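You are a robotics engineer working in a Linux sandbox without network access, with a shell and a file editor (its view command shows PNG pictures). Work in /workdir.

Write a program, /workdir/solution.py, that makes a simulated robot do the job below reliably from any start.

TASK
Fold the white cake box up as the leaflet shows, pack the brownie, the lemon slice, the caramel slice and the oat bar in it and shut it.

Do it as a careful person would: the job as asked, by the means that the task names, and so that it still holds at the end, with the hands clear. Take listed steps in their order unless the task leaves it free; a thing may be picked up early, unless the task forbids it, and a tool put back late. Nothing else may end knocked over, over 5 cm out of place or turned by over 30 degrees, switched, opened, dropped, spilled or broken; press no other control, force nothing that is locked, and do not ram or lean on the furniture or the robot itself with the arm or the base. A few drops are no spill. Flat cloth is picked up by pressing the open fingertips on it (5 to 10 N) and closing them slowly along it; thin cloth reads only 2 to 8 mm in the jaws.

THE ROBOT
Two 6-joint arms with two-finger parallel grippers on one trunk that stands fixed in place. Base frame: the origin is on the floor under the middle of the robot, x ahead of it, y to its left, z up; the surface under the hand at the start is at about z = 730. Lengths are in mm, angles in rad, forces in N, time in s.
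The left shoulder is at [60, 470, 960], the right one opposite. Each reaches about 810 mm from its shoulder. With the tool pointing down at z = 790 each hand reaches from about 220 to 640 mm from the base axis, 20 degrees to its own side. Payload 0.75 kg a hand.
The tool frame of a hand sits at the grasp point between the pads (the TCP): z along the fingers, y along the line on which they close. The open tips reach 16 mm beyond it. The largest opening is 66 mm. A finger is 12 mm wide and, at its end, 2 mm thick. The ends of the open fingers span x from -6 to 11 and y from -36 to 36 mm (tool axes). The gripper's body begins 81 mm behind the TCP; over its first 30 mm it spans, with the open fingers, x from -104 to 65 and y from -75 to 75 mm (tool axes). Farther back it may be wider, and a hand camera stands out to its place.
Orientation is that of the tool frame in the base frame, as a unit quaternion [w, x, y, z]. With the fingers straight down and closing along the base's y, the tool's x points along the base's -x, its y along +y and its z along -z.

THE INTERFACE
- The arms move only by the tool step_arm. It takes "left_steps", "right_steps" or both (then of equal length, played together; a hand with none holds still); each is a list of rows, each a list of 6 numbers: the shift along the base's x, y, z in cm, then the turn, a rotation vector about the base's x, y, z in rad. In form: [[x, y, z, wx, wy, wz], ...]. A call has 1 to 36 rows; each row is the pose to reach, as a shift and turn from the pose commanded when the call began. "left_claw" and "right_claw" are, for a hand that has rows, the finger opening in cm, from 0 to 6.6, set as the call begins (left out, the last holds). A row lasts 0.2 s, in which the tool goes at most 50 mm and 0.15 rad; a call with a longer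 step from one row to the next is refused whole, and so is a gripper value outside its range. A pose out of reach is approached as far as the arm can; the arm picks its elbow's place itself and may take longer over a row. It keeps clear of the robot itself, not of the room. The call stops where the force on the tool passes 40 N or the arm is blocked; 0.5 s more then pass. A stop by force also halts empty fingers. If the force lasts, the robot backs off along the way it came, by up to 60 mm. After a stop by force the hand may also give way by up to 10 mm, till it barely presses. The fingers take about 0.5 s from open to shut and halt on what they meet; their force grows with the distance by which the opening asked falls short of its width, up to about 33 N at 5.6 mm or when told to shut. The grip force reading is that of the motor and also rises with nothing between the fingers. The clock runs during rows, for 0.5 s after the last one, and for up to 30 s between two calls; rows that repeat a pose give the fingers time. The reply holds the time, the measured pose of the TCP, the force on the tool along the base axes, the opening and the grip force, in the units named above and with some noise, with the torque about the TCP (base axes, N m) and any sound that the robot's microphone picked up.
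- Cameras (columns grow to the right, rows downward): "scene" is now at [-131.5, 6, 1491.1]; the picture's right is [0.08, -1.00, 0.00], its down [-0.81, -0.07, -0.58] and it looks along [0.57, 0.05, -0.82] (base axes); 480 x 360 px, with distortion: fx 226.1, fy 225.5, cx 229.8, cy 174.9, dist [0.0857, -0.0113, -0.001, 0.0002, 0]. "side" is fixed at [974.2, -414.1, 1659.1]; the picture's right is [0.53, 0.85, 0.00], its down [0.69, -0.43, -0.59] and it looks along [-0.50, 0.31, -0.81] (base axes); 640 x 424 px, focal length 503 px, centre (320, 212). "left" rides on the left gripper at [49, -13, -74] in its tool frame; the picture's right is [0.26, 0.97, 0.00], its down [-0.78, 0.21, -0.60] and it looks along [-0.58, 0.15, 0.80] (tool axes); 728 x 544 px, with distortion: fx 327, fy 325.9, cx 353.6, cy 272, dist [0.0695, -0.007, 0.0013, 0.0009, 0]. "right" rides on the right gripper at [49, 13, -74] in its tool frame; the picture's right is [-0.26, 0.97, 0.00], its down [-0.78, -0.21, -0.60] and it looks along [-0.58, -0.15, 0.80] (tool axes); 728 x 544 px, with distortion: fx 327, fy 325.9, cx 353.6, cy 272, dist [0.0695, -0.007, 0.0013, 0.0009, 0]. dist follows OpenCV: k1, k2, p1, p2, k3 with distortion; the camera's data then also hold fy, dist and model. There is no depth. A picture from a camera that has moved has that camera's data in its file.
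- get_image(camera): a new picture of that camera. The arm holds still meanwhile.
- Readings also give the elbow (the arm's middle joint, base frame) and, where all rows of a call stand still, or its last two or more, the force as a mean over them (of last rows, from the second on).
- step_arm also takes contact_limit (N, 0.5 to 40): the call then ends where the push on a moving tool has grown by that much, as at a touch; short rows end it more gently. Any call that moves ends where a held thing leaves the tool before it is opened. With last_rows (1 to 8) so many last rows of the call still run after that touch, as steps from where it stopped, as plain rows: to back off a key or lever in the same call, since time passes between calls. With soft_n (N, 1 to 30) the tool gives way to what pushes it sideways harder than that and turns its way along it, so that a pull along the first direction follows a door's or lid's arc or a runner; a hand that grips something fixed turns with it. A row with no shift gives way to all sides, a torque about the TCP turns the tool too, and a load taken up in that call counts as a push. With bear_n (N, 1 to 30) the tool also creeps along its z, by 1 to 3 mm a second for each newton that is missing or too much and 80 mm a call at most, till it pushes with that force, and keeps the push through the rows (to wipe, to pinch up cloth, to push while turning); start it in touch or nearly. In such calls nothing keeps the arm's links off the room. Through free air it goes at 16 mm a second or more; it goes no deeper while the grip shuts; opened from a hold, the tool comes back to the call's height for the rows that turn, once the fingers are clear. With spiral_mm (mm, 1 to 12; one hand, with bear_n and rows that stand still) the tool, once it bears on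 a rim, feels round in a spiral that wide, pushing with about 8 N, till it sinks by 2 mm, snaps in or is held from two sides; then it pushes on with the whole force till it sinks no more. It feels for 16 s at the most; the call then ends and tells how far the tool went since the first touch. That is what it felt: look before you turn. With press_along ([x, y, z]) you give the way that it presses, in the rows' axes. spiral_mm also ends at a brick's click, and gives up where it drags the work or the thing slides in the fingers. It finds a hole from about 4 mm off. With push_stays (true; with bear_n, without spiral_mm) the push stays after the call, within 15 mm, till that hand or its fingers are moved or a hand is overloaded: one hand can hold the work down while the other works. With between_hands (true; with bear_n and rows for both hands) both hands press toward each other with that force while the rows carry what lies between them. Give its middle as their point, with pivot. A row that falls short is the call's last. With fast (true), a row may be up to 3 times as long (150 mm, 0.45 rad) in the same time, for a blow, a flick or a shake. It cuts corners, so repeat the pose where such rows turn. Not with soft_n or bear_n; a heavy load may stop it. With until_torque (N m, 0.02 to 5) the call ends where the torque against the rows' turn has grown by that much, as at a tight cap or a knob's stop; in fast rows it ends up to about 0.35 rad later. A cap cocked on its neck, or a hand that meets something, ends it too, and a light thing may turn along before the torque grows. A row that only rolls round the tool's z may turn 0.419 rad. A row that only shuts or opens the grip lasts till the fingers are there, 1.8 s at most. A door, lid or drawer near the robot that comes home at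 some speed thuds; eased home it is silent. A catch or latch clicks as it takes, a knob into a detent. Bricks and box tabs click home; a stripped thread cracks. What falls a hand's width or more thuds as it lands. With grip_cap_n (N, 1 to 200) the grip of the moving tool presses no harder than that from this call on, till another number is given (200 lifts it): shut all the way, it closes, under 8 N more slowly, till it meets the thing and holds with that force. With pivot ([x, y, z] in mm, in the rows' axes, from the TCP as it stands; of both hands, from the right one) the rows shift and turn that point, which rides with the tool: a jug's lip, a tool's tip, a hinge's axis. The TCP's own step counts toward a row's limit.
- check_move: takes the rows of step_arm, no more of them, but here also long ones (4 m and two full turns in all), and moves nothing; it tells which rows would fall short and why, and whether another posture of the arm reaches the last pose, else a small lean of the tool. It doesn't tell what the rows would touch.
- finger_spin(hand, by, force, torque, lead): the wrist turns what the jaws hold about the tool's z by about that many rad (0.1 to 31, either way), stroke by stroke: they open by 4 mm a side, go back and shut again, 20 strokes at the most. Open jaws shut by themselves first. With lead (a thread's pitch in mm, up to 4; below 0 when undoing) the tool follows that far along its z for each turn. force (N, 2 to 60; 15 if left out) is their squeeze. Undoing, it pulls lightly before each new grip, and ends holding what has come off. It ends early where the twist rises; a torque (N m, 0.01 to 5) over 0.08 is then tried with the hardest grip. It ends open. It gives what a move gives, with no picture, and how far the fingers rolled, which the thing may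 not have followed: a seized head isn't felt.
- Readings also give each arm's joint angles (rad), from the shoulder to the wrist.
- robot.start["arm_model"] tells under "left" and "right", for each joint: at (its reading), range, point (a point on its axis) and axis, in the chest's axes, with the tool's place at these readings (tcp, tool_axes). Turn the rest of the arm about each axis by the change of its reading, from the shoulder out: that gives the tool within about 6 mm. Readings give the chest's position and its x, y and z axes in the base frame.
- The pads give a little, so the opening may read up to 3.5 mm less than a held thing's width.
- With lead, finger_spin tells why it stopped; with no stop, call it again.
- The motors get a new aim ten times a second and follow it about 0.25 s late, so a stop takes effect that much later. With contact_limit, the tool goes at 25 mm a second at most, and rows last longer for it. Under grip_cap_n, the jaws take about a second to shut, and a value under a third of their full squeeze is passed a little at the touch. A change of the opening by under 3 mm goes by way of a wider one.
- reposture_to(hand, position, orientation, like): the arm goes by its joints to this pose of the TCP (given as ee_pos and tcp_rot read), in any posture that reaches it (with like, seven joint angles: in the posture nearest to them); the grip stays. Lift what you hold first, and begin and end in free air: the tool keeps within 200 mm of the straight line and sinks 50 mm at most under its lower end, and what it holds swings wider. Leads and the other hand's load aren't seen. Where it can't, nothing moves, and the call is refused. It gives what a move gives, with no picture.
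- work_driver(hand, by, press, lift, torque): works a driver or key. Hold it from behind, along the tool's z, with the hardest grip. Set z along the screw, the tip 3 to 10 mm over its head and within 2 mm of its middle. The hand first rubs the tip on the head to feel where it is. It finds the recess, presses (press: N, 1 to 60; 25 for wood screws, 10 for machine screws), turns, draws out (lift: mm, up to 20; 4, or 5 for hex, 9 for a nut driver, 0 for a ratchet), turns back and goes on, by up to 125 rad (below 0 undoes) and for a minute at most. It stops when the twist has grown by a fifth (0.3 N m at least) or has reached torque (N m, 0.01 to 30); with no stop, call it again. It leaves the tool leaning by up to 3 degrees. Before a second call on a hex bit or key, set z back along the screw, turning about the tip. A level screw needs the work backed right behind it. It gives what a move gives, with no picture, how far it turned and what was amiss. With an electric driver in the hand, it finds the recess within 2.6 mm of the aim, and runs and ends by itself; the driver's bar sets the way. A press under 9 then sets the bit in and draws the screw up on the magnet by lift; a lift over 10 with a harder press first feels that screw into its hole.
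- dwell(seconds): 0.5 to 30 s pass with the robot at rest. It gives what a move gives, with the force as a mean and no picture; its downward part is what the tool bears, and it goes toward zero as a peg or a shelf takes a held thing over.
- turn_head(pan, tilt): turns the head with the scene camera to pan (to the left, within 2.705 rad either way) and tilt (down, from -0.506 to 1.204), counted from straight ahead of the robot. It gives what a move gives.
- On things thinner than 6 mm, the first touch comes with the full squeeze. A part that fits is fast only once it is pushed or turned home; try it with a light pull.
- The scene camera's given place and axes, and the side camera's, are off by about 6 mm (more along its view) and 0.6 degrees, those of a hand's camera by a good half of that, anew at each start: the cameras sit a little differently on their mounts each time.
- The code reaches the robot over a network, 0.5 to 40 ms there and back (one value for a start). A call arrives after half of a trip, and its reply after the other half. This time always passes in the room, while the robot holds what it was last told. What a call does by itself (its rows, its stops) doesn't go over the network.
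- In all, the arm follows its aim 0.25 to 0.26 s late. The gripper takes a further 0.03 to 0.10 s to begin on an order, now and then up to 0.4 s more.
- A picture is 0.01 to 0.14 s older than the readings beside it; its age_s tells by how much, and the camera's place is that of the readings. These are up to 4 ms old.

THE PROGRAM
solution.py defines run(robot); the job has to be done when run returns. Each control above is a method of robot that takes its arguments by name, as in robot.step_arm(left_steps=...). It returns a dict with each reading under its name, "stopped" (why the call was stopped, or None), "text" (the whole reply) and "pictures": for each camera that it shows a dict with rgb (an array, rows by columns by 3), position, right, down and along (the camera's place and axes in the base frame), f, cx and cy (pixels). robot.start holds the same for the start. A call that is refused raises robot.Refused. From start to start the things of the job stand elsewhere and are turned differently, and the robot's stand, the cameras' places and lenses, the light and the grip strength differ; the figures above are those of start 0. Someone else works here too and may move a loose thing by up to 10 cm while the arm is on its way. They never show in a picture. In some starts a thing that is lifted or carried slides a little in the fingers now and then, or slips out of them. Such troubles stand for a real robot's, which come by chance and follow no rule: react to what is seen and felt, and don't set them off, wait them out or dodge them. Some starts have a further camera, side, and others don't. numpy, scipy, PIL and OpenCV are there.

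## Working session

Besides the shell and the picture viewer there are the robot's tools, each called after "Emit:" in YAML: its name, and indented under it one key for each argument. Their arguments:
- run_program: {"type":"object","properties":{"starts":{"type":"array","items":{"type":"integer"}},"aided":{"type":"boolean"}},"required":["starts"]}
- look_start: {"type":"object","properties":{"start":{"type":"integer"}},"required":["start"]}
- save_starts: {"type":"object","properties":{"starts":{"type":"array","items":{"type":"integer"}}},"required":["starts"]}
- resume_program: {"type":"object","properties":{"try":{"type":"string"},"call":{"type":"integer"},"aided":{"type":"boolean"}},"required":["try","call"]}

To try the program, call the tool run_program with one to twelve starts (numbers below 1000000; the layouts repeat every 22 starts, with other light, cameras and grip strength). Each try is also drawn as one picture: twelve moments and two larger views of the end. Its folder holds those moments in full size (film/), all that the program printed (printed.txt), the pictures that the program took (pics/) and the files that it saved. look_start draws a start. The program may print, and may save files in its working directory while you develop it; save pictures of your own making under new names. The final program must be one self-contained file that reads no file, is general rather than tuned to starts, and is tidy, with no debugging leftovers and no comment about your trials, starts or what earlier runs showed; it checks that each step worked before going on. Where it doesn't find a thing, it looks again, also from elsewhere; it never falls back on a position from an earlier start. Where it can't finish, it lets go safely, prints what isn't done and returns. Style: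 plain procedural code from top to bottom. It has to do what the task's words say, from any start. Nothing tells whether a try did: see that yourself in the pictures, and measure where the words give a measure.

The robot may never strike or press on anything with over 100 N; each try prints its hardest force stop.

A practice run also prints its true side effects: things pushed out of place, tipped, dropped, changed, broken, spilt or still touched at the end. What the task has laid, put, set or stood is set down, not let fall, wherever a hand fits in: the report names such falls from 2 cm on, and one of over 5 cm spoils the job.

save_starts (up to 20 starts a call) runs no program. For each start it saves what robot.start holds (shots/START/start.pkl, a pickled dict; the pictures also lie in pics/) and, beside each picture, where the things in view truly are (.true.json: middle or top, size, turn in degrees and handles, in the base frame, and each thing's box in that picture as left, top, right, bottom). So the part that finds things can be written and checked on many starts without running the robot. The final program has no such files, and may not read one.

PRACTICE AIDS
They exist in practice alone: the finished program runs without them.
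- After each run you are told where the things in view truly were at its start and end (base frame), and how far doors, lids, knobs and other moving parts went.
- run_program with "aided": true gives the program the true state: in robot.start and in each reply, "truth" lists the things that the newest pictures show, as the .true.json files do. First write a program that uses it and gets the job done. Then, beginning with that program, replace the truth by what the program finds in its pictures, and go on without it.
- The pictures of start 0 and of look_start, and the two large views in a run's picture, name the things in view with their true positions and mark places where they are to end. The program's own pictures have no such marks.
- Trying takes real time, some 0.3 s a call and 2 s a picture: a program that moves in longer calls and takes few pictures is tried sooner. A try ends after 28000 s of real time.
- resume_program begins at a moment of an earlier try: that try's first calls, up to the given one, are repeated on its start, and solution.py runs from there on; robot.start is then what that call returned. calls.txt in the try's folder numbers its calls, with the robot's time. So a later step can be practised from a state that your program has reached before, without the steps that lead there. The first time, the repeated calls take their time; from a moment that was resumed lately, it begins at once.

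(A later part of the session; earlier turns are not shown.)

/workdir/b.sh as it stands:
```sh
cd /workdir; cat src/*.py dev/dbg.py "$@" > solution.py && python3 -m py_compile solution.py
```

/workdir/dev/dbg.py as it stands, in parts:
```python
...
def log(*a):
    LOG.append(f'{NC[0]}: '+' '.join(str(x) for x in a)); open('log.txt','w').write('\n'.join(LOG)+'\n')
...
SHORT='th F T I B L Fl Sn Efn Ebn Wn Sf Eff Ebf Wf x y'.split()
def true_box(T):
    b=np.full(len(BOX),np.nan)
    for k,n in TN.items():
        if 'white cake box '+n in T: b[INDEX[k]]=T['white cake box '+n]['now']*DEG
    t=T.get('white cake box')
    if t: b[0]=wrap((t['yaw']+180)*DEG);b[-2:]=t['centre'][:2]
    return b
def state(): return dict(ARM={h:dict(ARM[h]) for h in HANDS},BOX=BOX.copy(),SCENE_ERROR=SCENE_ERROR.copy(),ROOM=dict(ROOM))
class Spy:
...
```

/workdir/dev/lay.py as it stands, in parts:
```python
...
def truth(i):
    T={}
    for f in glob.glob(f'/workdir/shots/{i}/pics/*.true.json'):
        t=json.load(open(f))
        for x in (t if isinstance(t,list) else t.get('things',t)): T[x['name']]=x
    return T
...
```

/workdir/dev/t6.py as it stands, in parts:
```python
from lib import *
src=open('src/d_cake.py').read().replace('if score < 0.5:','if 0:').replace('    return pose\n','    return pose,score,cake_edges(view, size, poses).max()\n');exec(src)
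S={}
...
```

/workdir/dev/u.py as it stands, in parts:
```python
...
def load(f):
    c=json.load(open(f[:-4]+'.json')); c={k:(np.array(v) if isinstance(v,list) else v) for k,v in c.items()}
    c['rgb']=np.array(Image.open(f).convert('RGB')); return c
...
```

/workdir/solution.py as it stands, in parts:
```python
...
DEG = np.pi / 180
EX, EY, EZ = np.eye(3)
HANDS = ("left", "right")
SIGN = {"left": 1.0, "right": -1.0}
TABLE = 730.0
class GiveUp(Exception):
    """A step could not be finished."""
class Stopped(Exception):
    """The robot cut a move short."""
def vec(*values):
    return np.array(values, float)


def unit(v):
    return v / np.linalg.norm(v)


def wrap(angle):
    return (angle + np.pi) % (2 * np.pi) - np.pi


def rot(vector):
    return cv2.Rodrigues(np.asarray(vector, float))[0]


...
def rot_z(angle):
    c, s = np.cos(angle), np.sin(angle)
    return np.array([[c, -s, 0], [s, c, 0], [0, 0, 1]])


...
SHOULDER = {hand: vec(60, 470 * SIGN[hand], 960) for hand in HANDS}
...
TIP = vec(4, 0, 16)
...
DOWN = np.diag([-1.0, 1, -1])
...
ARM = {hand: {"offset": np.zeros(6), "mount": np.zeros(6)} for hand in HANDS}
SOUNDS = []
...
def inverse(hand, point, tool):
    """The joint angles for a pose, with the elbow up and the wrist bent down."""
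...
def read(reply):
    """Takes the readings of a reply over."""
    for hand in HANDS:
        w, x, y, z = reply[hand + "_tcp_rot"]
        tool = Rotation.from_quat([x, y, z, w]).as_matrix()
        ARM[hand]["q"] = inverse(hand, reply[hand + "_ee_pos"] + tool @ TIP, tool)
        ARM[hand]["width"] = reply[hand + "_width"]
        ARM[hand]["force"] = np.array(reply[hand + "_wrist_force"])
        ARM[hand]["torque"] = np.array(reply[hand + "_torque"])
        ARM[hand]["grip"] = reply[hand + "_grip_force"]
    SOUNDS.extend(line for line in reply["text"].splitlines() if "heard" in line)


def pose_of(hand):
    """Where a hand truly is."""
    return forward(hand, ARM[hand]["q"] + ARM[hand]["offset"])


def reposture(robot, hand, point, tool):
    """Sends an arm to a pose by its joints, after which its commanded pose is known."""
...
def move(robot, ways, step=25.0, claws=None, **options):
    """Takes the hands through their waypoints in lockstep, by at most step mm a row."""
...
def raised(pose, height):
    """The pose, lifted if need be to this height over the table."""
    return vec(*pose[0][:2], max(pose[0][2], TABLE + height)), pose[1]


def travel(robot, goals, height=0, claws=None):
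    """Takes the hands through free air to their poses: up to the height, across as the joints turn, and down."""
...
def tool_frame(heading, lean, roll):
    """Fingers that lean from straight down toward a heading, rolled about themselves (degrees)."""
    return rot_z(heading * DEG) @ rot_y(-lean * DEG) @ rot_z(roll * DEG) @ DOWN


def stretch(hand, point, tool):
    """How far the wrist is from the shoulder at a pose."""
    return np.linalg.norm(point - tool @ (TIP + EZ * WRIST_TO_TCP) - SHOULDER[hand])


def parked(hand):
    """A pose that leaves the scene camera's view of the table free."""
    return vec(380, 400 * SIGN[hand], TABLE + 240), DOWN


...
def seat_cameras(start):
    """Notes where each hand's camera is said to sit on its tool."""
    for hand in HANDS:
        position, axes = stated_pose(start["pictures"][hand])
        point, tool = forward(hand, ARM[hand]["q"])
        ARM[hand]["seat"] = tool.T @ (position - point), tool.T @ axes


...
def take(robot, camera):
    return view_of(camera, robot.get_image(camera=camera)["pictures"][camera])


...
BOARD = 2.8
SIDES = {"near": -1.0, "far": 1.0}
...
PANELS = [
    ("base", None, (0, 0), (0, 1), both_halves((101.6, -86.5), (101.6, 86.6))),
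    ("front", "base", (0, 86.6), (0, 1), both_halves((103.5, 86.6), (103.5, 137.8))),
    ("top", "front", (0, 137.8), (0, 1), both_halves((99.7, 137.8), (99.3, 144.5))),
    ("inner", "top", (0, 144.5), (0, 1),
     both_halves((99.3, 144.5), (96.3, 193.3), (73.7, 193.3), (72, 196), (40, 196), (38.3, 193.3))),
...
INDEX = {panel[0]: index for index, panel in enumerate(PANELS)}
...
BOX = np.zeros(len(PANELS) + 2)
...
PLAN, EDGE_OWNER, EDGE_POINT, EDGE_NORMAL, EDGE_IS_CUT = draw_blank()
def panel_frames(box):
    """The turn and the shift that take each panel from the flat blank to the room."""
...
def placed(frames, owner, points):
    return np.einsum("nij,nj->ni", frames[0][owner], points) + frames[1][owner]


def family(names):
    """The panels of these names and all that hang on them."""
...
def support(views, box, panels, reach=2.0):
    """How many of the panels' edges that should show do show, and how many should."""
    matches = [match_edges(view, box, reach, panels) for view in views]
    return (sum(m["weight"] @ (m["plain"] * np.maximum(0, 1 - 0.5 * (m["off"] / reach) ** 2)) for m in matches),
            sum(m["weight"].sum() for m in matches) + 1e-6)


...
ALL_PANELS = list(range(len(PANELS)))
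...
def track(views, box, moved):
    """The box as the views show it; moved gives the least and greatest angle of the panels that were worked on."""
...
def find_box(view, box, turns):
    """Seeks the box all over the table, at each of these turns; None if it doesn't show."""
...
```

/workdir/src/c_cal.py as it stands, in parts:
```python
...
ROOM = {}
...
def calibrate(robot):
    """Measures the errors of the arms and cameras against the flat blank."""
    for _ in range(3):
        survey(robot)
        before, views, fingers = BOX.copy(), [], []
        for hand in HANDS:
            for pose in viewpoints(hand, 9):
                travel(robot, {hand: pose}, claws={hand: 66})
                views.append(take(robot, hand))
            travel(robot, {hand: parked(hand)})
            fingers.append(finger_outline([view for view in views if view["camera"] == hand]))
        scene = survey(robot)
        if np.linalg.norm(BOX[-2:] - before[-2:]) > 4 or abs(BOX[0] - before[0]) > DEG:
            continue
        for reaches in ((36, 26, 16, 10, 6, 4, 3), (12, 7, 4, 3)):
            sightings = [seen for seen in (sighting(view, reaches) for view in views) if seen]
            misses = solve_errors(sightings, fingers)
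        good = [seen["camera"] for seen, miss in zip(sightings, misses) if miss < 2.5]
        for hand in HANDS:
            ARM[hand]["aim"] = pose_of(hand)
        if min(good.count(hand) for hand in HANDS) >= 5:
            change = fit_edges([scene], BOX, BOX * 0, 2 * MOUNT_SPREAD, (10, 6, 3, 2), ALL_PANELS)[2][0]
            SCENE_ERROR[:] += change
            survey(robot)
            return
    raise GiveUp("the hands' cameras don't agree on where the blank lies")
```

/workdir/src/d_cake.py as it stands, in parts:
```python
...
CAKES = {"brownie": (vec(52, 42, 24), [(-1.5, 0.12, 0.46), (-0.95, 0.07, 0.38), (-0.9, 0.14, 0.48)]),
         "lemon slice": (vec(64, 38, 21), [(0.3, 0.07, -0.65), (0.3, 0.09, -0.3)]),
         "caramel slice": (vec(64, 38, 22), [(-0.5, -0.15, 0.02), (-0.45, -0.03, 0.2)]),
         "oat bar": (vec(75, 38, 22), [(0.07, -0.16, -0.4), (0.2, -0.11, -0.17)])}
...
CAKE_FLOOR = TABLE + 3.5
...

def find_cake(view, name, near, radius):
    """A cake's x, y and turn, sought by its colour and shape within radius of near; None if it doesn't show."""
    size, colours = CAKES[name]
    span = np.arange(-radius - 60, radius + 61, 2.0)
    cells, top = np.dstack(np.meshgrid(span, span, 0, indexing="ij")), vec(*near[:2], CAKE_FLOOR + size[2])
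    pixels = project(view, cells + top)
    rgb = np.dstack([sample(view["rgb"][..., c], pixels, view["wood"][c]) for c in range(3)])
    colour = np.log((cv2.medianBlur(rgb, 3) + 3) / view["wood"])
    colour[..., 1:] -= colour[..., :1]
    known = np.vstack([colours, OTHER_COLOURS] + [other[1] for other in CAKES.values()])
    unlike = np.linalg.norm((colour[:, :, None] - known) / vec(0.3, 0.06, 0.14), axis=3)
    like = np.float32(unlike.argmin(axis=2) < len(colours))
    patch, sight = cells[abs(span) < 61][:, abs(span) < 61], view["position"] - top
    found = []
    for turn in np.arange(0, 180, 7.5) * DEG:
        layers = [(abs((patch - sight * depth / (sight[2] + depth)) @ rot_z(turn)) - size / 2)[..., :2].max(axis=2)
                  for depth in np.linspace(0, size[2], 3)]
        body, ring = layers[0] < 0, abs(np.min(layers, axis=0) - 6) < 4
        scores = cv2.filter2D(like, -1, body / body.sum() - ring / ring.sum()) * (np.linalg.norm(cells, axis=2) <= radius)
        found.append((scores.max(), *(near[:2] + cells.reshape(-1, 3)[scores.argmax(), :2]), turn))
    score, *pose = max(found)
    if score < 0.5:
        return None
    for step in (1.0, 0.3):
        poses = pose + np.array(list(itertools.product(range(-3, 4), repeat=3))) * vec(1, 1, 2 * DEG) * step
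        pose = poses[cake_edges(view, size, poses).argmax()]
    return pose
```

```bash
cd /workdir && sed -i 's/viewpoints(hand, 9)/viewpoints(hand, 10)/' src/c_cal.py && python3 - <<'EOF'
s=open('src/d_cake.py').read()
s=s.replace("def find_cake(view, name, near, radius):","def find_cake(view, name, near, radius, enough):").replace("score < 0.5:","score < enough:")
open('src/d_cake.py','w').write(s)
EOF
cat > src/e_work.py <<'EOF'
# ---------------------------------------------------------------- working at the box

def angle(name):
    """A panel's angle as last seen, in degrees."""
    return BOX[INDEX[name]] / DEG


def pointing(along, across):
    """The tool frame whose fingers point along one direction and close along the other."""
    z = unit(along)
    y = unit(across - z * (across @ z))
    return np.column_stack([np.cross(y, z), y, z])


def slanted(toward_x, toward_y, across):
    """Fingers that slant from straight down by these degrees toward x and y."""
    return pointing(vec(np.tan(toward_x * DEG), np.tan(toward_y * DEG), -1), across)


def at(point, tool, push=(0, 0, 0), finger=0.0):
    """The pose that brings the fingertips to a point of the box's frame and pushes there.

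    With finger, it is the one fingertip that far along the tool's y that does so.
    """
    turn = rot_z(BOX[0])
    lever, push = turn @ tool @ EY * finger, turn @ push
    return vec(*BOX[-2:], TABLE) + turn @ point - lever, turn @ tool, np.r_[push, np.cross(lever, push) / 1000]


def headroom():
    """A height at which the fingertips pass over the box."""
    return max(placed(panel_frames(BOX), EDGE_OWNER, EDGE_POINT)[:, 2].max() - TABLE + 25, 60)


def hold(robot, hand, point, tool, force):
    """Holds the box down with a hand's shut fingers, unless they do so there already."""
    pose, aim = at(point, tool, -force * EZ), ARM[hand]["aim"]
    if len(aim) < 3 or aim[2][2] > -force / 2 or np.linalg.norm(aim[0] - pose[0]) > 12:
        travel(robot, {hand: at(point + 9 * EZ, tool)}, headroom() + 20, {hand: 0})
        move(robot, {hand: [at(point, tool), pose]}, 4)


def rise(robot, height, hands=HANDS):
    move(robot, {hand: [ARM[hand]["aim"][:2], raised(ARM[hand]["aim"], height)] for hand in hands})


def let_go(robot):
    """Loosens both hands, draws them up out of the work and makes sure of their poses."""
    claws = {hand: min(66, ARM[hand]["width"] + 10) for hand in HANDS}
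    poses = {hand: pose_of(hand) for hand in HANDS}
    for hands in (HANDS, ("right",), ("left",), HANDS):
        try:
            move(robot, {hand: [ARM[hand]["aim"][:2]] * 2 for hand in hands}, claws=claws, grip_cap_n=200)
            move(robot, {hand: [raised((poses[hand][0] - 40 * poses[hand][1][:, 2], poses[hand][1]), height)
                                for height in (0, 110)] for hand in hands}, 15)
            if hands == HANDS:
                break
        except (Stopped, robot.Refused):
            continue
    for hand in HANDS:
        if ARM[hand]["unsure"]:
            reposture(robot, hand, *ARM[hand]["command"])


def attempt(robot, action, *arguments):
    """Does an action; if the robot cuts it short, the hands let go. Tells whether it ran to its end."""
    try:
        action(robot, *arguments)
        return True
    except (Stopped, robot.Refused):
        let_go(robot)
        return False


def believe(views, guess, moved):
    """Takes over the box's state from the views, if they show the box and the moved panels well."""
    box, doubt, seen = track(views, guess, moved)
    shown, due = support(seen, box, ALL_PANELS)
    if (shown < max(0.6 * due, 20) or max(doubt[-2:]) > 1.5
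            or any(np.divide(*support(seen, box, family([name]))) < 0.4 for name in moved)):
        return False
    BOX[:] = box
    return True


def look_round(robot, moved):
    """Finds the box anew: first with the scene camera, then from three sides with the hands."""
    height = 270 if "lid" in moved or "back" in moved else max(headroom() + 20, 130)
    for _ in range(2):
        travel(robot, {hand: parked(hand) for hand in HANDS}, height)
        views = [take(robot, "scene")]
        guess = find_box(views[0], BOX, BOX[0] + np.arange(-45, 46, 5) * DEG)
        if guess is not None:
            BOX[:] = guess
        for hand, point, tool in (("right", (0, -250), slanted(0, 10, -EX)), ("right", (0, -90), slanted(0, 5, -EX)),
                                  ("left", (-50, 160), slanted(5, -20, EX))):
            travel(robot, {hand: at((*point, height), tool)}, claws={hand: 66})
            views.append(take(robot, hand))
            travel(robot, {hand: raised(parked(hand), height)})
        if believe(views, BOX, moved):
            return
    raise GiveUp("the box can't be made out")


def look(robot, hand, pose, moved):
    """Looks at the box from a pose, and from elsewhere if that doesn't show it well."""
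    travel(robot, {hand: pose}, pose[0][2] - TABLE, {hand: 66})
    if not believe([take(robot, hand)], BOX, moved):
        look_round(robot, moved)


def lies_at(place, within):
    return np.linalg.norm(BOX[-2:] - place[:2]) < within and abs(BOX[0] - place[2]) < within / 200


def pressing(hand, spot, height, force=0):
    """A pose for shut fingers on or over a spot of the blank, leaning as far as the arm's reach asks."""
    point = at((*spot, height), DOWN)[0]
    away = (point - SHOULDER[hand])[:2]
    lean = np.arcsin(np.clip((np.linalg.norm(away) - 520) / 216, 0.1, 0.68)) / DEG
    return point, tool_frame(np.arctan2(*away[::-1]) / DEG, lean, 80 * SIGN[hand]), np.r_[-force * EZ, 0, 0, 0]


def drag_blank(robot, place):
    """Slides the flat blank with the fingertips of both hands, first away from the tray and the leaflet."""
    spots = {hand: (np.clip(330 - at((0, y, 0), DOWN)[0][0], -30, 50), y) for hand, y in zip(HANDS, (120, -170))}
    travel(robot, {hand: pressing(hand, spots[hand], 12) for hand in HANDS}, 90, {hand: 0 for hand in HANDS})
    move(robot, {hand: [pressing(hand, spots[hand], 2), pressing(hand, spots[hand], 2, 6)] for hand in HANDS}, 5)
    start = BOX[[-2, -1, 0]]
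    corner = np.r_[np.minimum(start, place)[:2], (start[2] + place[2]) / 2]
    ways = {hand: [] for hand in HANDS}
    for stage in (corner, place):
        BOX[[-2, -1, 0]] = stage
        for hand in HANDS:
            ways[hand].append(pressing(hand, spots[hand], 2, 6))
    move(robot, {hand: ways[hand] + [ways[hand][-1], pressing(hand, spots[hand], 70)] for hand in HANDS}, 8)


def carry_box(robot, place):
    """Slides the box by its far wall."""
    def grip(height):
        return at((101.6, -35, height), slanted(0, 18, -EX))

    travel(robot, {"right": grip(70), "left": at((0, 260, 130), slanted(0, -20, EY))}, headroom(), {"right": 44})
    move(robot, {"right": [grip(28)]}, 12)
    move(robot, {"right": [grip(28)] * 5}, claws={"right": 0}, grip_cap_n=20)
    BOX[[-2, -1, 0]] = place
    move(robot, {"right": [grip(28)] * 2}, 8)
    move(robot, {"right": [grip(28)] * 3 + [grip(70)]}, 15, {"right": 30}, grip_cap_n=200)


def bring_box(robot, place, within):
    """Brings the box to a place (x, y, turn), unless it is that near to it already."""
    for _ in range(5):
        if lies_at(place, within):
            return
        attempt(robot, carry_box if angle("far wall") > 70 else drag_blank, place)
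        look(robot, "right", at((0, -90, headroom() + 20), slanted(0, 0, -EX)), {})
        within += 2
    raise GiveUp("the box can't be slid to where the hands can work on it")


EOF
cat > src/f_fold.py <<'EOF'
# ---------------------------------------------------------------- folding

def prise(robot, crease, out, length, start, across, tilt):
    """Lifts the edge of a panel off the table with the right hand.

    One fingertip pins the card just inside the crease, the other closes on the panel's edge,
    and the hand tips over the first one.
    """
    inset = 62 - length * np.cos(start * DEG)

    def pose(lean, opening, force=0, height=0, inward=0, leverage=1):
        point, tool, push = at(crease + (BOARD + height) * EZ - inset * out, pointing(out * np.tan(lean * DEG) - EZ, across),
                               -force * EZ - inward * out, -(out @ across) * opening / 2)
        return point, tool, push * vec(1, 1, 1, leverage, leverage, leverage)

    def span(lean):
        climb = min(0.8, np.sin(start * DEG) + inset * np.sin(lean * DEG) / length)
        return inset * np.cos(lean * DEG) + length * np.sqrt(1 - climb**2) - 1

    travel(robot, {"right": pose(-2.5, 66, 0, 8)}, 60, {"right": 66})
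    move(robot, {"right": [pose(-2.5, 66), pose(-2.5, 66, 10, leverage=0), pose(-2.5, 66, 20, leverage=0.3)]}, 3)
    move(robot, {"right": [pose(-2.7, 61, 20, 0, 2, 0.3)] * 3}, 4, {"right": span(tilt) - 12}, grip_cap_n=15)
    move(robot, {"right": [pose(lean, span(lean), np.interp(lean, (12, 40), (22, 9)), 0, 2)
                           for lean in range(0, tilt + 1, 4)]}, 8)
    robot.dwell(seconds=2)
    move(robot, {"right": [pose(tilt, span(tilt), 0, 2)]}, claws={"right": span(tilt) + 2})
    move(robot, {"right": [pose(tilt, 66, 0, 5), pose(-2.5, 66, 0, 30)]}, 30, {"right": 66}, grip_cap_n=200)


def sweep(robot, crease, out, length, start, across, slant, end, force):
    """Folds a lifted panel over to the angle end with the inside of a right finger and holds it there to set."""
    def pose(fold, gap=0, load=1):
        along, face = (out * np.cos(a * DEG) + EZ * np.sin(a * DEG) for a in (fold, fold + 90))
        point = crease + BOARD / 2 * (EZ - face) + length * along - 11 * (EZ if fold < 90 else along) + gap * out
        tool = pointing(out * np.tan(np.interp(fold, (40, 90), (-10, 0)) * DEG) + EY * np.tan(slant * DEG) - EZ, across)
        push = (face * np.interp(fold, (start, min(start + 20, end - 13), end - 12, end), (0, 5, 5, force))
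                - along * np.interp(fold, (35, 60), (5, 0)))
        return at(np.maximum(point, (-np.inf, -np.inf, 3)), tool, load * push, (out @ across) * 33)

    beside = pose(start, 6, 0)
    move(robot, {"right": [(beside[0] + 30 * EZ, beside[1]), beside]}, 15, {"right": 66})
    move(robot, {"right": [pose(fold) for fold in np.r_[start, np.linspace(start, end, 30)]]}, 8)
    robot.dwell(seconds=10)
    clear = pose(min(90, end - 20), 10, 0)
    move(robot, {"right": [pose(fold, 0, 0) for fold in (150, 130, 110, 90) if fold < end] + [clear, raised(clear, 75)]}, 15)


def fold_panel(robot, name, place, holder, stations, wanted, end):
    """Folds a wall, a wing or the flap up until it stays at the wanted angle or beyond.

    The left hand holds the box as holder says. The stations are where along the crease the
    right hand lifts the edge and where it folds the panel over.
    """
    _, _, crease, out, outline = PANELS[INDEX[name]]
    length, out = max((np.array(outline) - crease) @ out), vec(*out, 0)
    across, along = (-EX, EY) if out[0] else (EY, EX)
    first, second = (vec(*crease, 0) + along * station for station in stations)
    moved, force = {name: (0, 130)}, 7 if wanted > 80 else 5
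    look(robot, "right", at(first + 10 * out + 75 * EZ, slanted(0, 0, across)), moved)
    for _ in range(10):
        if angle(name) >= wanted:
            return
        bring_box(robot, place, 25)
        if not attempt(robot, hold, "left", *holder):
            look_round(robot, moved)
        elif angle(name) < 14:
            attempt(robot, prise, first, out, length, max(angle(name), 0), across, 40)
        elif attempt(robot, sweep, second, out, length, min(angle(name), 80), across, 20 * (name == "far wall"), end, force):
            end, force, wanted = end + 1, min(force + 4, 15), wanted - 1
        look(robot, "right", at(first + 10 * out + 75 * EZ, slanted(0, 0, across)), moved)
    raise GiveUp("the " + name + " is not folded up")


def push_ears(robot, side, hands):
    """Folds a side wall's ears in and pinches their creases: the back ear with the right hand while
    the left holds the wall, and the front ear with the left while the right holds the corner."""
    def pose(hand, outward, onward, height=30):
        lean = 48 if (hand, side) == ("left", "far") else 45
        return at((SIDES[side] * (101.6 + outward), SIGN[hand] * (83 + onward), height),
                  slanted(0, -SIGN[hand] * lean, SIGN[hand] * EX))

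    def push(hand, opening):
        move(robot, {hand: [pose(hand, 26, 28, 70), pose(hand, 26, 28)]}, 15, {hand: 0})
        move(robot, {hand: [pose(hand, -20, 28), pose(hand, -32, 15)]}, 8)
        move(robot, {hand: [pose(hand, -20, 15)] + [pose(hand, -7, onward) for onward in (15, 0, -10, -20, -33)]},
             15, {hand: 52})
        move(robot, {hand: [pose(hand, -4, -33)] * 3}, 15, {hand: opening})

    wall = {hand: pose(hand, 0, -20 if hand in hands else -55, 25) for hand in HANDS}
    holder = "left" if "right" in hands else "right"
    travel(robot, {hand: raised(wall[hand], 80) for hand in HANDS}, 100, {holder: 50})
    move(robot, {holder: [wall[holder]]}, 12)
    move(robot, {holder: [wall[holder]] * 3}, claws={holder: 0}, grip_cap_n=200)
    if "right" in hands:
        push("right", 7)
        move(robot, {"left": [wall["left"], pose("left", 0, -10, 70)]}, 15, {"left": 20})
    if "left" in hands:
        push("left", 9)
        robot.dwell(seconds=2)
    move(robot, {hand: [pose(hand, -15, -35), pose(hand, -15, -10, 70), pose(hand, -15, -10, 90)] if hand in hands
                 else [ARM[hand]["aim"], raised(ARM[hand]["aim"], 90)] for hand in HANDS}, 15, {hand: 52 for hand in HANDS})


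def fold_ears(robot, side, place):
    ears = {"left": side + " front ear", "right": side + " back ear"}
    moved = {side + " wall": (70, 110), ears["left"]: (-20, 140), ears["right"]: (-20, 140)}
    for _ in range(4):
        hands = [hand for hand in HANDS if angle(ears[hand]) < 62]
        if not hands:
            return
        bring_box(robot, place, 12)
        attempt(robot, push_ears, side, hands)
        travel(robot, {"left": at((0, 260, 130), slanted(0, -20, EY))})
        look(robot, "right", at((SIDES[side] * 65, -75, 95), slanted(0, 0, -EX)), moved)
    raise GiveUp("the " + side + " wall's ears are not folded in")


def hold_base(robot):
    hold(robot, "right", vec(20, -40, BOARD), tool_frame(70, 35, -90), 18)


def swing_front(robot):
    """Slips a left fingertip under the lifted end of the front wall and swings the wall up."""
    def pose(y, z, slant):
        return at((0, y, z), slanted(0, -slant, EY), finger=33)

    hold_base(robot)
    travel(robot, {"left": pose(204, 10, 30)}, 70, {"left": 66})
    move(robot, {"left": [pose(202, 2, 30), pose(186, 2, 30)]}, 4)
    arc = [(np.interp(fold, (0, 30, 70), (99, 90, 85)), fold * DEG) for fold in range(5, 91, 5)]
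    move(robot, {"left": [pose(86.6 + r * np.cos(a), r * np.sin(a), np.interp(a, (0, 0.5, 1.2), (30, 45, 35)))
                          for r, a in arc]}, 10)
    robot.dwell(seconds=2)
    move(robot, {"left": [pose(110, 100, 35), pose(140, 125, 35), pose(220, 110, 35)]}, 15)


def roll_front(robot):
    """Stands the front wall up with the left hand and rolls its end over the ears, down into the box."""
    def pose(front, top, inner, slant, sideways):
        ways = np.cumsum(vec(front, top, inner, -90)) * DEG
        y, z = vec(86.6, BOARD / 2) + vec(51.2, 6.7, 32, 3) @ np.c_[np.cos(ways), np.sin(ways)]
        return at((-50, y, z), slanted(sideways, -slant, EY), finger=-25)

    hold_base(robot)
    travel(robot, {"left": at((-50, 200, 55), slanted(0, -35, EY), finger=-25)}, headroom() + 30, {"left": 50})
    start = min(angle("front"), 45)
    move(robot, {"left": [at((-50, 200, 90 * np.sin(start * DEG)), slanted(0, -35, EY), finger=-25)] + [
        pose(*stage) for stage in ((start, 0, 0, 35, 0), (55, 3, 3, 35, 0), (70, 8, 8, 35, 0), (76, 15, 10, 35, 3),
                                   (78, 30, 10, 32, 7), (78, 45, 10, 29, 10), (78, 60, 10, 26, 13),
                                   (78, 75, 10, 23, 17), (80, 88, 10, 20, 19))]}, 8)
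    move(robot, {"left": [pose(*stage, 20) for stage in ((90, 82, 10, 18), (91, 89, 15, 15), (91, 89, 30, 10),
                                                         (91, 89, 45, 6), (91, 89, 55, 3))]}, 4)


def lock_front(robot):
    """Pinches the doubled front wall with the left hand and presses its tabs home with the right."""
    def press(height, force=0):
        return at((76, 81, height), tool_frame(75, 30, -90), -force * EZ)

    pinch = at((-50, 83.2, 28), slanted(20, 0, EY))
    if angle("top") + angle("inner") < 120:
        roll_front(robot)
    else:
        travel(robot, {"left": pinch}, headroom(), {"left": 66})
    move(robot, {"left": [pinch] * 4}, claws={"left": 0}, grip_cap_n=200)
    travel(robot, {"right": press(62)}, 80, {"right": 0})
    move(robot, {"right": [press(56, force) for force in (0, 10, 10, 18, 18, 25, 25)]}, 3)
    move(robot, {"left": [pinch] * 6}, claws={"left": 0}, grip_cap_n=8)
    move(robot, {"left": [pinch] * 3}, claws={"left": 50}, grip_cap_n=200)
    rise(robot, 100)


def fold_front(robot, first_place, second_place):
    """Raises the front wall and rolls it over until both tabs have clicked into their slots."""
    moved = {"front": (0, 100), "top": (-5, 100), "inner": (-5, 100)}
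    SOUNDS.clear()
    for _ in range(14):
        lift = 109 * np.sin(angle("front") * DEG) + 55 * np.sin((angle("top") + angle("inner")) * DEG)
        if angle("front") < 20:
            bring_box(robot, first_place, 20)
            if lift < 6.5:
                attempt(robot, prise, vec(-15, 139.3, 0), EY, 54, max(lift, 0), EY, 30)
                look(robot, "right", at((-40, 150, 90), slanted(0, 10, EY)), {"top": (-5, 30), "inner": (-5, 30)})
                continue
            attempt(robot, swing_front)
        else:
            bring_box(robot, second_place, 15)
            attempt(robot, lock_front)
        travel(robot, {"right": at((0, -150, 100), slanted(0, 15, EY))}, 100)
        look(robot, "left", at((-60, 120, 135), slanted(0, -12, EY)), moved)
        if min(angle(name) for name in moved) > 80 and " ".join(SOUNDS).count("click") >= 2:
            return
    raise GiveUp("the front wall's tabs are not locked")


def raise_lid(robot):
    """Pinches both wings square, and raises the back wall and the lid by the near one."""
    def pose(x, fold, height=0):
        along, face = (vec(0, -np.cos(a * DEG), np.sin(a * DEG)) for a in (fold, fold + 90))
        return at(vec(x, -86.5, BOARD / 2) + 150 * along + (22 + height) * face, slanted(0, 25 - 0.65 * fold, -EX))

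    start = max(angle("back"), 0)
    hold_front(robot)
    for x in (96.5, -96.5):
        move(robot, {"right": [raised(ARM["right"]["aim"], headroom()), pose(x, start, 50), pose(x, start)]},
             claws={"right": 40})
        move(robot, {"right": [pose(x, start)] * 8}, claws={"right": 0}, grip_cap_n=14)
        if x < 0:
            move(robot, {"right": [pose(x, fold) for fold in np.linspace(start, 85, 18)]})
            robot.dwell(seconds=10)
        move(robot, {"right": [ARM["right"]["aim"]] * 3}, claws={"right": 30}, grip_cap_n=200)
    rise(robot, 250, ["right"])


def hold_front(robot):
    hold(robot, "left", vec(0, 84, 54), tool_frame(-90, 50, 90), 16)


def fold_lid(robot, place):
    """Folds the lid's wings and flap in and raises the back wall."""
    holder = vec(-20, -55, BOARD), tool_frame(-70, 38, 90), 20
    for side in SIDES:
        fold_panel(robot, side + " wing", place, holder, (-235, -205), 91, 157)
    fold_panel(robot, "flap", place, holder, (0, 0), 52, 100)
    for _ in range(3):
        attempt(robot, raise_lid)
        look(robot, "right", at((-40, -190, 250), slanted(0, 0, EY)), {"back": (0, 90)})
        if angle("back") > 14:
            return
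    raise GiveUp("the back wall is not raised")


EOF
cat > src/g_pack.py <<'EOF'
# ---------------------------------------------------------------- packing

# Where each cake goes in the box, and how far the hand has to lean to reach there.
CAKE_PLACES = {"lemon slice": (-45, -40, 20), "brownie": (25, -44, 26), "caramel slice": (-45, 30, 8), "oat bar": (25, 24, 12)}


def choose_grasp(name, pose, others):
    """The left hand's tool frame for a cake, its lean along the cake and the width that it grips."""
    size, point = CAKES[name][0], vec(*pose[:2], CAKE_FLOOR + 6)
    choices = []
    for quarter, lean, tilt in itertools.product(range(4), range(CAKE_PLACES[name][2], 35, 2), range(-16, 17, 2)):
        width = size[1 - quarter % 2]
        tool = rot_z(pose[2] + quarter * np.pi / 2) @ rot(EX * tilt * DEG) @ tool_frame(0, lean, 0)
        q = inverse("left", point, tool)
        if width < 56 and 0.3 < q[4] < 2.1 and abs(q[5]) < 2.8:
            tips = point + np.outer((1, -1), tool[:, 1]) * width / 2
            room = min([(abs((tips - vec(*other[:2], 0)) @ rot_z(other[2])) - CAKES[key][0] / 2)[:, :2].max(axis=1).min()
                        for key, other in others.items()] + [16])
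            cost = (3 * max(stretch("left", point, tool) - 578, 0) + abs(tilt) + 0.5 * lean + 6 * (quarter % 2)
                    + 3 * abs(q[5] + 0.5) - 2 * room + max(250 - (point - 150 * tool[:, 2])[0], 0))
            choices.append((cost, tool, lean, width, room))
    return min(choices, key=lambda choice: choice[0])[1:]


def view_from_above(robot, spot, height):
    """A steep view of a spot of the table from the left hand's camera."""
    away = vec(*spot[:2], 0) - SHOULDER["left"] * vec(1, 1, 0)
    point = vec(*spot[:2], TABLE + height) - unit(away) * max(np.linalg.norm(away) - 545, 15)
    travel(robot, {"left": (point, tool_frame(np.arctan2(away[1], away[0]) / DEG, 0, 0))}, 110, {"left": 66})
    return take(robot, "left")


def seek_cake(robot, name):
    """Finds a cake outside the box, and those that lie next to it."""
    middle = ROOM["tray"].mean(axis=0)
    spot = ROOM.get(name, middle)
    for radius, height in ((190, 130), (190, 180), (320, 130), (320, 200), (0, 150)):
        view = view_from_above(robot, spot, height)
        pose = find_cake(view, name, spot, 110, 0.75)
        if pose is not None:
            others = {other: find_cake(view, other, pose, 90, 0.6) for other in CAKES if other != name}
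            return pose, {other: seen for other, seen in others.items() if seen is not None}
        travel(robot, {"left": parked("left")})
        spot = find_cake(take(robot, "scene"), name, middle, radius, 0.4)
        spot = middle if spot is None else spot
    raise GiveUp("the " + name + " is not to be seen")


def move_cake(robot, name, pose, others):
    """Picks a cake up with the left hand and sets it down at its place in the box."""
    for back in (75, 32):
        tool, lean, width, room = choose_grasp(name, pose, others)
        point = vec(*pose[:2], CAKE_FLOOR + 11) + 6 * tool[:, 2] + EZ * abs(tool[2, 1]) * 15
        travel(robot, {"left": (point + back * EZ, tool)}, back + 10, {"left": 66})
        pose = find_cake(take(robot, "left"), name, pose, 12, 0.7) if back > 50 else pose
        if pose is None:
            return
        ROOM[name] = pose
    if find_cake(take(robot, "left"), name, pose, 4, 0.5) is None:
        return
    move(robot, {"left": [(point + 30 * EZ, tool)] * 2 + [(point, tool)] * 2}, 8, {"left": min(66, width + max(room, 8))})
    move(robot, {"left": [(point, tool)] * 7}, claws={"left": 0}, grip_cap_n=8)
    move(robot, {"left": [(point + 36 * EZ, tool)]}, 8)
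    if abs(ARM["left"]["width"] - width) > 7:
        raise Stopped("the cake is not in the fingers")
    x, y, _ = CAKE_PLACES[name]
    over = tool_frame(-90, lean, 0)
    goal = at(vec(x, y, BOARD + 11.5) + 6 * over[:, 2] + EZ * abs(tool[2, 1]) * 15, over)
    travel(robot, {"left": raised(goal, 78)}, 78)
    move(robot, {"left": [goal] * 2}, 8)
    move(robot, {"left": [goal] * 3}, claws={"left": min(66, width + 10)})
    move(robot, {"left": [raised(goal, 90)]}, 12, grip_cap_n=200)


def is_packed(view, name):
    """Whether the view shows a cake on the box's floor, clear of where the wings and the flap come down."""
    pose = find_cake(view, name, BOX[-2:], 90, 0.55)
    if pose is None:
        return False
    middle = vec(*(pose[:2] - BOX[-2:]), 0) @ rot_z(BOX[0])
    half = abs(rot_z(pose[2] - BOX[0])) @ CAKES[name][0] / 2
    return abs(middle[0]) + half[0] < 92 and middle[1] + half[1] < 71 and middle[1] - half[1] > -83


def view_inside(robot):
    travel(robot, {"left": at((-20, 20, 130), slanted(0, -6, EX))}, claws={"left": 66})
    return take(robot, "left")


def pack(robot, place):
    """Packs the cakes, the nearest first, until a look into the box shows all four."""
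    travel(robot, {hand: parked(hand) for hand in HANDS}, 130)
    scene = take(robot, "scene")
    for name in CAKES:
        pose = find_cake(scene, name, ROOM["tray"].mean(axis=0), 190, 0.4)
        ROOM[name] = ROOM["tray"].mean(axis=0) if pose is None else pose
    for _ in range(14):
        view = view_inside(robot)
        if not believe([view], BOX, {}):
            look_round(robot, {})
            view = view_inside(robot)
        missing = [name for name in CAKES if not is_packed(view, name)]
        if not missing:
            return
        name = min(missing, key=lambda key: np.linalg.norm(ROOM[key][:2] - SHOULDER["left"][:2]))
        attempt(robot, move_cake, name, *seek_cake(robot, name))
    raise GiveUp("not packed: " + ", ".join(missing))


EOF
cat > src/h_run.py <<'EOF'
# ---------------------------------------------------------------- shutting

def lower_lid(robot):
    """Swings the lid over with the right hand, tucks its flap in with the left and presses it home."""
    def ray(fold):
        return vec(0, -np.cos(fold * DEG), np.sin(fold * DEG))

    def behind(back, lid, gap, reach=110, push=(0, 0, 0)):
        point = vec(0, -86.5, BOARD / 2) + 51.1 * ray(back) + reach * ray(back + lid) + (BOARD / 2 + gap) * ray(back + lid - 90)
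        return at(point, slanted(0, np.interp(back + lid, (20, 50, 120, 160), (65, 70, 60, 35)), -EX), push)

    def before(y, z, force=0):
        return at((0, y, z), tool_frame(-90, 65, 90), -force * EY)

    def tuck(lid, flap, reach, force=0):
        point = vec(0, -86.5, 52.5) + 163.7 * ray(90 + lid) + reach * ray(90 + lid + flap) + BOARD / 2 * ray(lid + flap)
        return before(*point[1:], force)

    back, lid = angle("back"), min(angle("lid"), 50)
    hold_front(robot)
    travel(robot, {"right": behind(back, lid, 30, 215)}, headroom(), {"right": 66})
    move(robot, {"right": [behind(back, lid, 30, 145)]}, 8)
    move(robot, {"right": [behind(fold, lid, np.interp(fold, (20, 50), (12, 4)), np.interp(lid, (0, 35), (145, 110)))
                           for fold in np.linspace(back, 90, 12)]}, 15)
    move(robot, {"right": [behind(90, fold, 1, np.interp(fold, (0, 35), (145, 110))) for fold in np.linspace(lid, 50, 10)]}, 8)
    move(robot, {"left": [at((0, y, z), tool_frame(-90, 50, 90)) for y, z in ((84, 54), (84, 58), (135, 70))]}, 15)
    move(robot, {"right": [behind(90, fold, 1, push=-EZ) for fold in np.linspace(50, 70, 6)]}, 8)
    move(robot, {"left": [tuck(70, 35, 45), tuck(70, 50, 30), tuck(70, 70, 30, 1), tuck(70, 90, 30, 4), tuck(70, 108, 30, 6)],
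                 "right": [behind(90, 70, 1, push=-EZ)] * 3 + [behind(90, 70, 1, push=(0, 3, -3))]}, 4)
    move(robot, {"right": [behind(90, 82, 2, push=(0, 3, -6))], "left": [tuck(82, 103, 17, 7)]}, 4)
    move(robot, {"left": [before(90, 62), before(140, 66)]}, 8)
    move(robot, {"right": [behind(90, 90, 3, push=-7 * EZ)] * 2}, 2)
    robot.dwell(seconds=10)
    move(robot, {"right": [behind(90, 90, 3), behind(90, 90, 80, 30), behind(90, 90, 150, -50)], "left": [before(140, 120)]}, 8)


def shut(robot):
    """Shuts the lid, and sees that it stays shut with the hands clear."""
    for _ in range(4):
        attempt(robot, lower_lid)
        robot.dwell(seconds=10)
        look_round(robot, {"back": (10, 100), "lid": (0, 100)})
        if angle("back") > 80 and angle("back") + angle("lid") > 176:
            return
    raise GiveUp("the lid is not shut")


def run(robot):
    read(robot.start)
    seat_cameras(robot.start)
    for hand in HANDS:
        reposture(robot, hand, *parked(hand))
    try:
        calibrate(robot)
        tray_edge = ROOM["tray"][:, 1].min()
        for_walls = vec(np.clip(ROOM["depth"] - 190, 380, 405), np.clip(tray_edge - 220, -175, -150), 0)
        for_front = vec(352, for_walls[1], 4 * DEG)
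        for_lid = vec(380, np.clip(tray_edge - 115, -65, -50), 0)
        bring_box(robot, for_walls, 9)
        for side in SIDES:
            fold_panel(robot, side + " wall", for_walls, (vec(0, 100, BOARD), tool_frame(-70, 40, 0), 18), (-70, -55), 87, 148)
        rise(robot, 90)
        fold_ears(robot, "near", vec(400, for_walls[1], 0))
        fold_ears(robot, "far", for_front)
        fold_front(robot, for_front, for_lid)
        fold_lid(robot, for_lid)
        pack(robot, for_lid)
        shut(robot)
        print("The box is folded, packed and shut.")
    except (GiveUp, Stopped, robot.Refused) as trouble:
        let_go(robot)
        print("Not finished:", trouble)
EOF
cat >> dev/dbg.py <<'EOF'
def fmt(b,ref=None):
    v=np.r_[b[:-2]/DEG,b[-2:]]
    if ref is None: return ' '.join(f'{k}={x:.0f}' for k,x in zip(SHORT,v) if abs(x)>1.5 and abs(x-90)>1.5)
    return ' '.join(f'{k}{x:+.0f}' for k,x in zip(SHORT,v-np.r_[ref[:-2]/DEG,ref[-2:]]) if abs(x)>2.5)
_believe=believe
def believe(views,guess,moved):
    t=time.time();REC[-1].update(moved=moved,nv=len(views),guess=guess.copy());pickle.dump(REC,open('rec.pkl','wb'))
    ok=_believe(views,guess,moved);T={}
    for r in REC[-len(views):]: T.update(r['truth'])
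    tb=true_box(T);log('  see' if ok else '  UNSEEN',fmt(BOX),'| err',fmt(BOX,tb))
    if CHEAT and T:
        bad=abs(tb-BOX)>np.r_[np.full(len(PANELS),6*DEG),7,7];BOX[bad]=tb[bad];return True
    return ok
CHEAT=0
_attempt=attempt
def attempt(robot,action,*a):
    log(action.__name__,*[x for x in a if isinstance(x,(str,list))]);pickle.dump(state(),open(f'st{NC[0]}.pkl','wb'))
    return _attempt(robot,action,*a)
_run=run
def print(*a): log(*a)
def run(robot): _run(Spy(robot))
EOF
cat > dev/fake.py <<'EOF'
import pickle,os,sys,numpy as np
sys.path.insert(0,'/workdir/dev');from lay import truth
G={};exec(compile(open('/workdir/solution.py').read(),'solution.py','exec'),G);globals().update({k:v for k,v in G.items() if k[0]!='_' and k!='print'})
from scipy.spatial import cKDTree
def blk(*r): return np.stack(np.meshgrid(*[np.linspace(a,b,2+int((b-a)/22)) for a,b in r]),-1).reshape(-1,3)
BODY=np.vstack([blk((-20,20),(-75,75),(-111,-81)),blk((-104,0),(-25,25),(-135,-81)),blk((0,68),(-32,32),(-111,-66)),blk((-35,35),(-35,35),(-230,-111))])
OUT={};LAY=[0]
def note(kind,v):
    f=sys._getframe();n=[]
    while f: n+=[f.f_code.co_name]*(f.f_code.co_filename=='solution.py');f=f.f_back
    n=[x for x in n if x not in('play','move','attempt','f','travel','run')];k=(kind,'<'.join(n[:2]));OUT[k]=max(OUT.get(k,(-1e9,)),(round(float(v),2),LAY[0]))
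class Fake:
    class Refused(Exception): pass
    def __init__(s,i): s.start=pickle.load(open(f'/workdir/shots/{i}/start.pkl','rb'));s.c={h:parked(h) for h in HANDS};s.w={h:66 for h in HANDS};s.n=0;s.rows=0
    def rep(s):
        s.n+=1;r=dict(s.start,stopped=None,text='')
        for h in HANDS:
            p,R=s.c[h];x,y,z,w=Rotation.from_matrix(R).as_quat();r[h+'_ee_pos']=p;r[h+'_tcp_rot']=[w,x,y,z];r[h+'_width']=s.w[h] or 45
        return r
    def chk(s,h):
        p,R=s.c[h];t=p+R@TIP;q=inverse(h,t,R);B=BODY@R.T+p
        if stretch(h,t,R)>572: note(h+' reach',stretch(h,t,R))
        if stretch(h,t,R)<200: note(h+' near',-stretch(h,t,R))
        if q[4]<.2 or q[4]>2.15: note(h+' pitch',abs(q[4]-1.2))
        if abs(q[5])>2.85 or abs(q[3])>2.9: note(h+' roll',abs(q[5]))
        if B[:,2].min()<748: note(h+' low',730-B[:,2].min())
        if B[:,1].min()<-590: note(h+' wall',-B[:,1].min())
    def reposture_to(s,hand,position,orientation):
        w,x,y,z=orientation;s.c[hand]=np.array(position),Rotation.from_quat([x,y,z,w]).as_matrix();s.chk(hand);return s.rep()
    def step_arm(s,**k):
        c0=dict(s.c)
        for h in HANDS:
            if h+'_claw' in k: s.w[h]=k[h+'_claw']*10;assert 0<=k[h+'_claw']<=6.6
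        for i in range(max(len(k.get(h+'_steps',[])) for h in HANDS)):
            s.rows+=1
            for h in HANDS:
                if h+'_steps' in k: r=k[h+'_steps'][i];p,R=c0[h];s.c[h]=p+np.array(r[:3])*10,rot(r[3:])@R;s.chk(h)
            a,b=[BODY@s.c[h][1].T+s.c[h][0] for h in HANDS];d=cKDTree(a).query(b)[0].min()
            if d<30: note('gap',-d)
        return s.rep()
    def dwell(s,**k): return s.rep()
os.makedirs('/tmp/fk',exist_ok=True);os.chdir('/tmp/fk')
def seta(**k):
    for n,v in k.items(): BOX[INDEX[n.replace('_',' ')]]=v*DEG
LAST=[''];DONE=set()
def attempt(robot,action,*a):
    action(robot,*a);LAST[0]=action.__name__
    if LAST[0]=='move_cake': DONE.add(a[0])
    return True
def believe(views,guess,moved):
    a=LAST[0];LAST[0]=''
    for n in moved:
        v={'prise':5 if n in('top','inner') else 20,'sweep':62 if n=='flap' else 92,'push_ears':88,'swing_front':37 if n=='front' else 3,'lock_front':90,'raise_lid':25,'lower_lid':90}.get(a)
        if v: BOX[INDEX[n]]=v*DEG
    if a=='lock_front': SOUNDS.append('click click')
    return True
for i in [int(x) for x in sys.argv[1:]] or [17]:
    T=truth(i);LAY[0]=i;DONE.clear();BOX[:]=0;C={n:vec(*T[n]['centre'][:2],T[n]['yaw']*DEG) for n in CAKES}
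    def calibrate(robot):
        BOX[0]=wrap((T['white cake box']['yaw']+180)*DEG);BOX[-2:]=T['white cake box']['centre'][:2];u=unit((C['oat bar']-C['brownie'])[:2]);n=vec(-u[1],u[0])
        ROOM.update(depth=600,tray=np.mean(list(C.values()),0)[:2]+np.array([a*150*u+b*62*n for a in(1,-1) for b in(1,-1)]))
    G.update(attempt=attempt,believe=believe,calibrate=calibrate,take=lambda r,c:r.rep(),find_box=lambda *a:None,find_cake=lambda v,n,*a:None if n in DONE else C[n],is_packed=lambda v,n:n in DONE)
    f=Fake(i);G['run'](f);print(i,'dry',f.n,f.rows,G['LOG'][-1])
for k,v in OUT.items(): print(*k,*v)
EOF
./b.sh && python3 dev/fake.py 17 3 18 10 2
```

```text
17 dry 281 2314 281: The box is folded, packed and shut.
3 dry 283 2426 564: The box is folded, packed and shut.
18 dry 283 2399 847: The box is folded, packed and shut.
10 dry 281 2378 1128: The box is folded, packed and shut.
2 dry 286 2475 1414: The box is folded, packed and shut.
left low hold<fold_panel 1.25 17
gap sweep<fold_panel -26.57 10
right roll push<push_ears 2.93 17
left reach push<push_ears 573.7 17
gap prise<fold_front -12.28 17
gap look<fold_front -10.1 10
gap hold<hold_base -22.6 18
gap lock_front<fold_front -1.86 17
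gap rise<lock_front -2.88 10
gap fold_front -13.79 10
left reach view_inside<pack 602.37 17
left reach view_from_above<seek_cake 591.41 17
left reach move_cake<pack 602.9 17
left reach hold<hold_front 603.66 17
right wall lower_lid<shut 645.89 17
```

```bash
cd /workdir && python3 - <<'EOF'
def sub(f,*pairs):
    s=open(f).read()
    for a,b in zip(pairs[::2],pairs[1::2]):
        assert a in s,(f,a)
        s=s.replace(a,b)
    open(f,'w').write(s)
open('dev/sub.py','w').write('''def sub(f,*pairs):
    import glob
    f=glob.glob('/workdir/src/'+f+'_*')[0] if len(f)==1 else f
    s=open(f).read()
    for a,b in zip(pairs[::2],pairs[1::2]):
        assert a in s,(f,a)
        s=s.replace(a,b)
    open(f,'w').write(s)
''')
sub('src/e_work.py','at((0, 260, 130), slanted(0, -20, EY))','aside()','def hold(','''def aside():
    """Where the left hand waits while the right one works alone."""
    return at((0, 350, 140), slanted(0, -15, EY))


def hold(''')
sub('src/f_fold.py','at((0, 260, 130), slanted(0, -20, EY))','aside()','(76, 81, height), tool_frame(75, 30, -90)','(72, 82, height), tool_frame(95, 36, -90)',
'''        travel(robot, {"right": at((0, -150, 100), slanted(0, 15, EY))}, 100)''','''        travel(robot, {"right": at((60, -150, 100), slanted(0, 25, EY))}, 100)''')
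sub('src/g_pack.py','(-45, -40, 20)','(-45, -40, 20)','(25, -44, 26)','(25, -44, 28)','(-45, 30, 8)','(-45, 30, 8)','(25, 24, 12)','(25, 24, 16)','(-20, 20, 130)','(-20, 75, 130)','- 545, 15','- 530, 15')
sub('src/h_run.py','30, 215)','30, 180)','tray_edge - 115, -65, -50','tray_edge - 108, -60, -45')
EOF
./b.sh && python3 dev/fake.py 17 3 18 10 2 0
```

```text
17 dry 281 2311 281: The box is folded, packed and shut.
3 dry 283 2423 564: The box is folded, packed and shut.
18 dry 283 2401 847: The box is folded, packed and shut.
10 dry 281 2377 1128: The box is folded, packed and shut.
2 dry 286 2473 1414: The box is folded, packed and shut.
0 dry 284 2436 1698: The box is folded, packed and shut.
left low hold<fold_panel 1.25 17
gap sweep<fold_panel -26.57 10
right roll push<push_ears 2.93 17
left reach push<push_ears 573.7 17
gap lock_front<fold_front -5.9 17
gap rise<lock_front -7.39 10
left reach move_cake<pack 593.77 17
left reach view_inside<pack 592.73 17
right wall lower_lid<shut 608.85 17
```

```bash
cd /workdir && python3 - <<'EOF'
import sys;sys.path.insert(0,'dev');from sub import sub
sub('f','at((-50, ','at((-56, ','(72, 82, height)','(76, 82, height)')
sub('g','(-45, -40, 20)','(-46, -40, 22)','(25, -44, 28)','(22, -44, 32)','(-45, 30, 8)','(-46, 30, 10)','(25, 24, 16)','(22, 24, 18)')
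EOF
cat > l.sh <<'EOF'
cd /workdir; N=${1:-$(ls -d runs/*|tail -1|cut -c6-8)}; for D in runs/$N*; do echo "== $D"; cat $D/log.txt | tr -s ' ' | sed 's/; the commanded pose is now the measured one//' | cut -c1-220; done
EOF
sed -i 's/^CHEAT=0/CHEAT=1/' dev/dbg.py; ./b.sh && python3 dev/fake.py 17 3 18 0
```

```text
17 dry 281 2316 281: The box is folded, packed and shut.
3 dry 283 2426 564: The box is folded, packed and shut.
18 dry 283 2404 847: The box is folded, packed and shut.
0 dry 284 2446 1131: The box is folded, packed and shut.
left low hold<fold_panel 1.25 17
gap sweep<fold_panel -26.57 3
right roll push<push_ears 2.93 17
left reach push<push_ears 573.7 17
gap lock_front<fold_front -4.37 3
gap rise<lock_front -8.5 3
left reach move_cake<pack 583.41 0
left reach view_inside<pack 580.06 17
right wall lower_lid<shut 608.85 17
```

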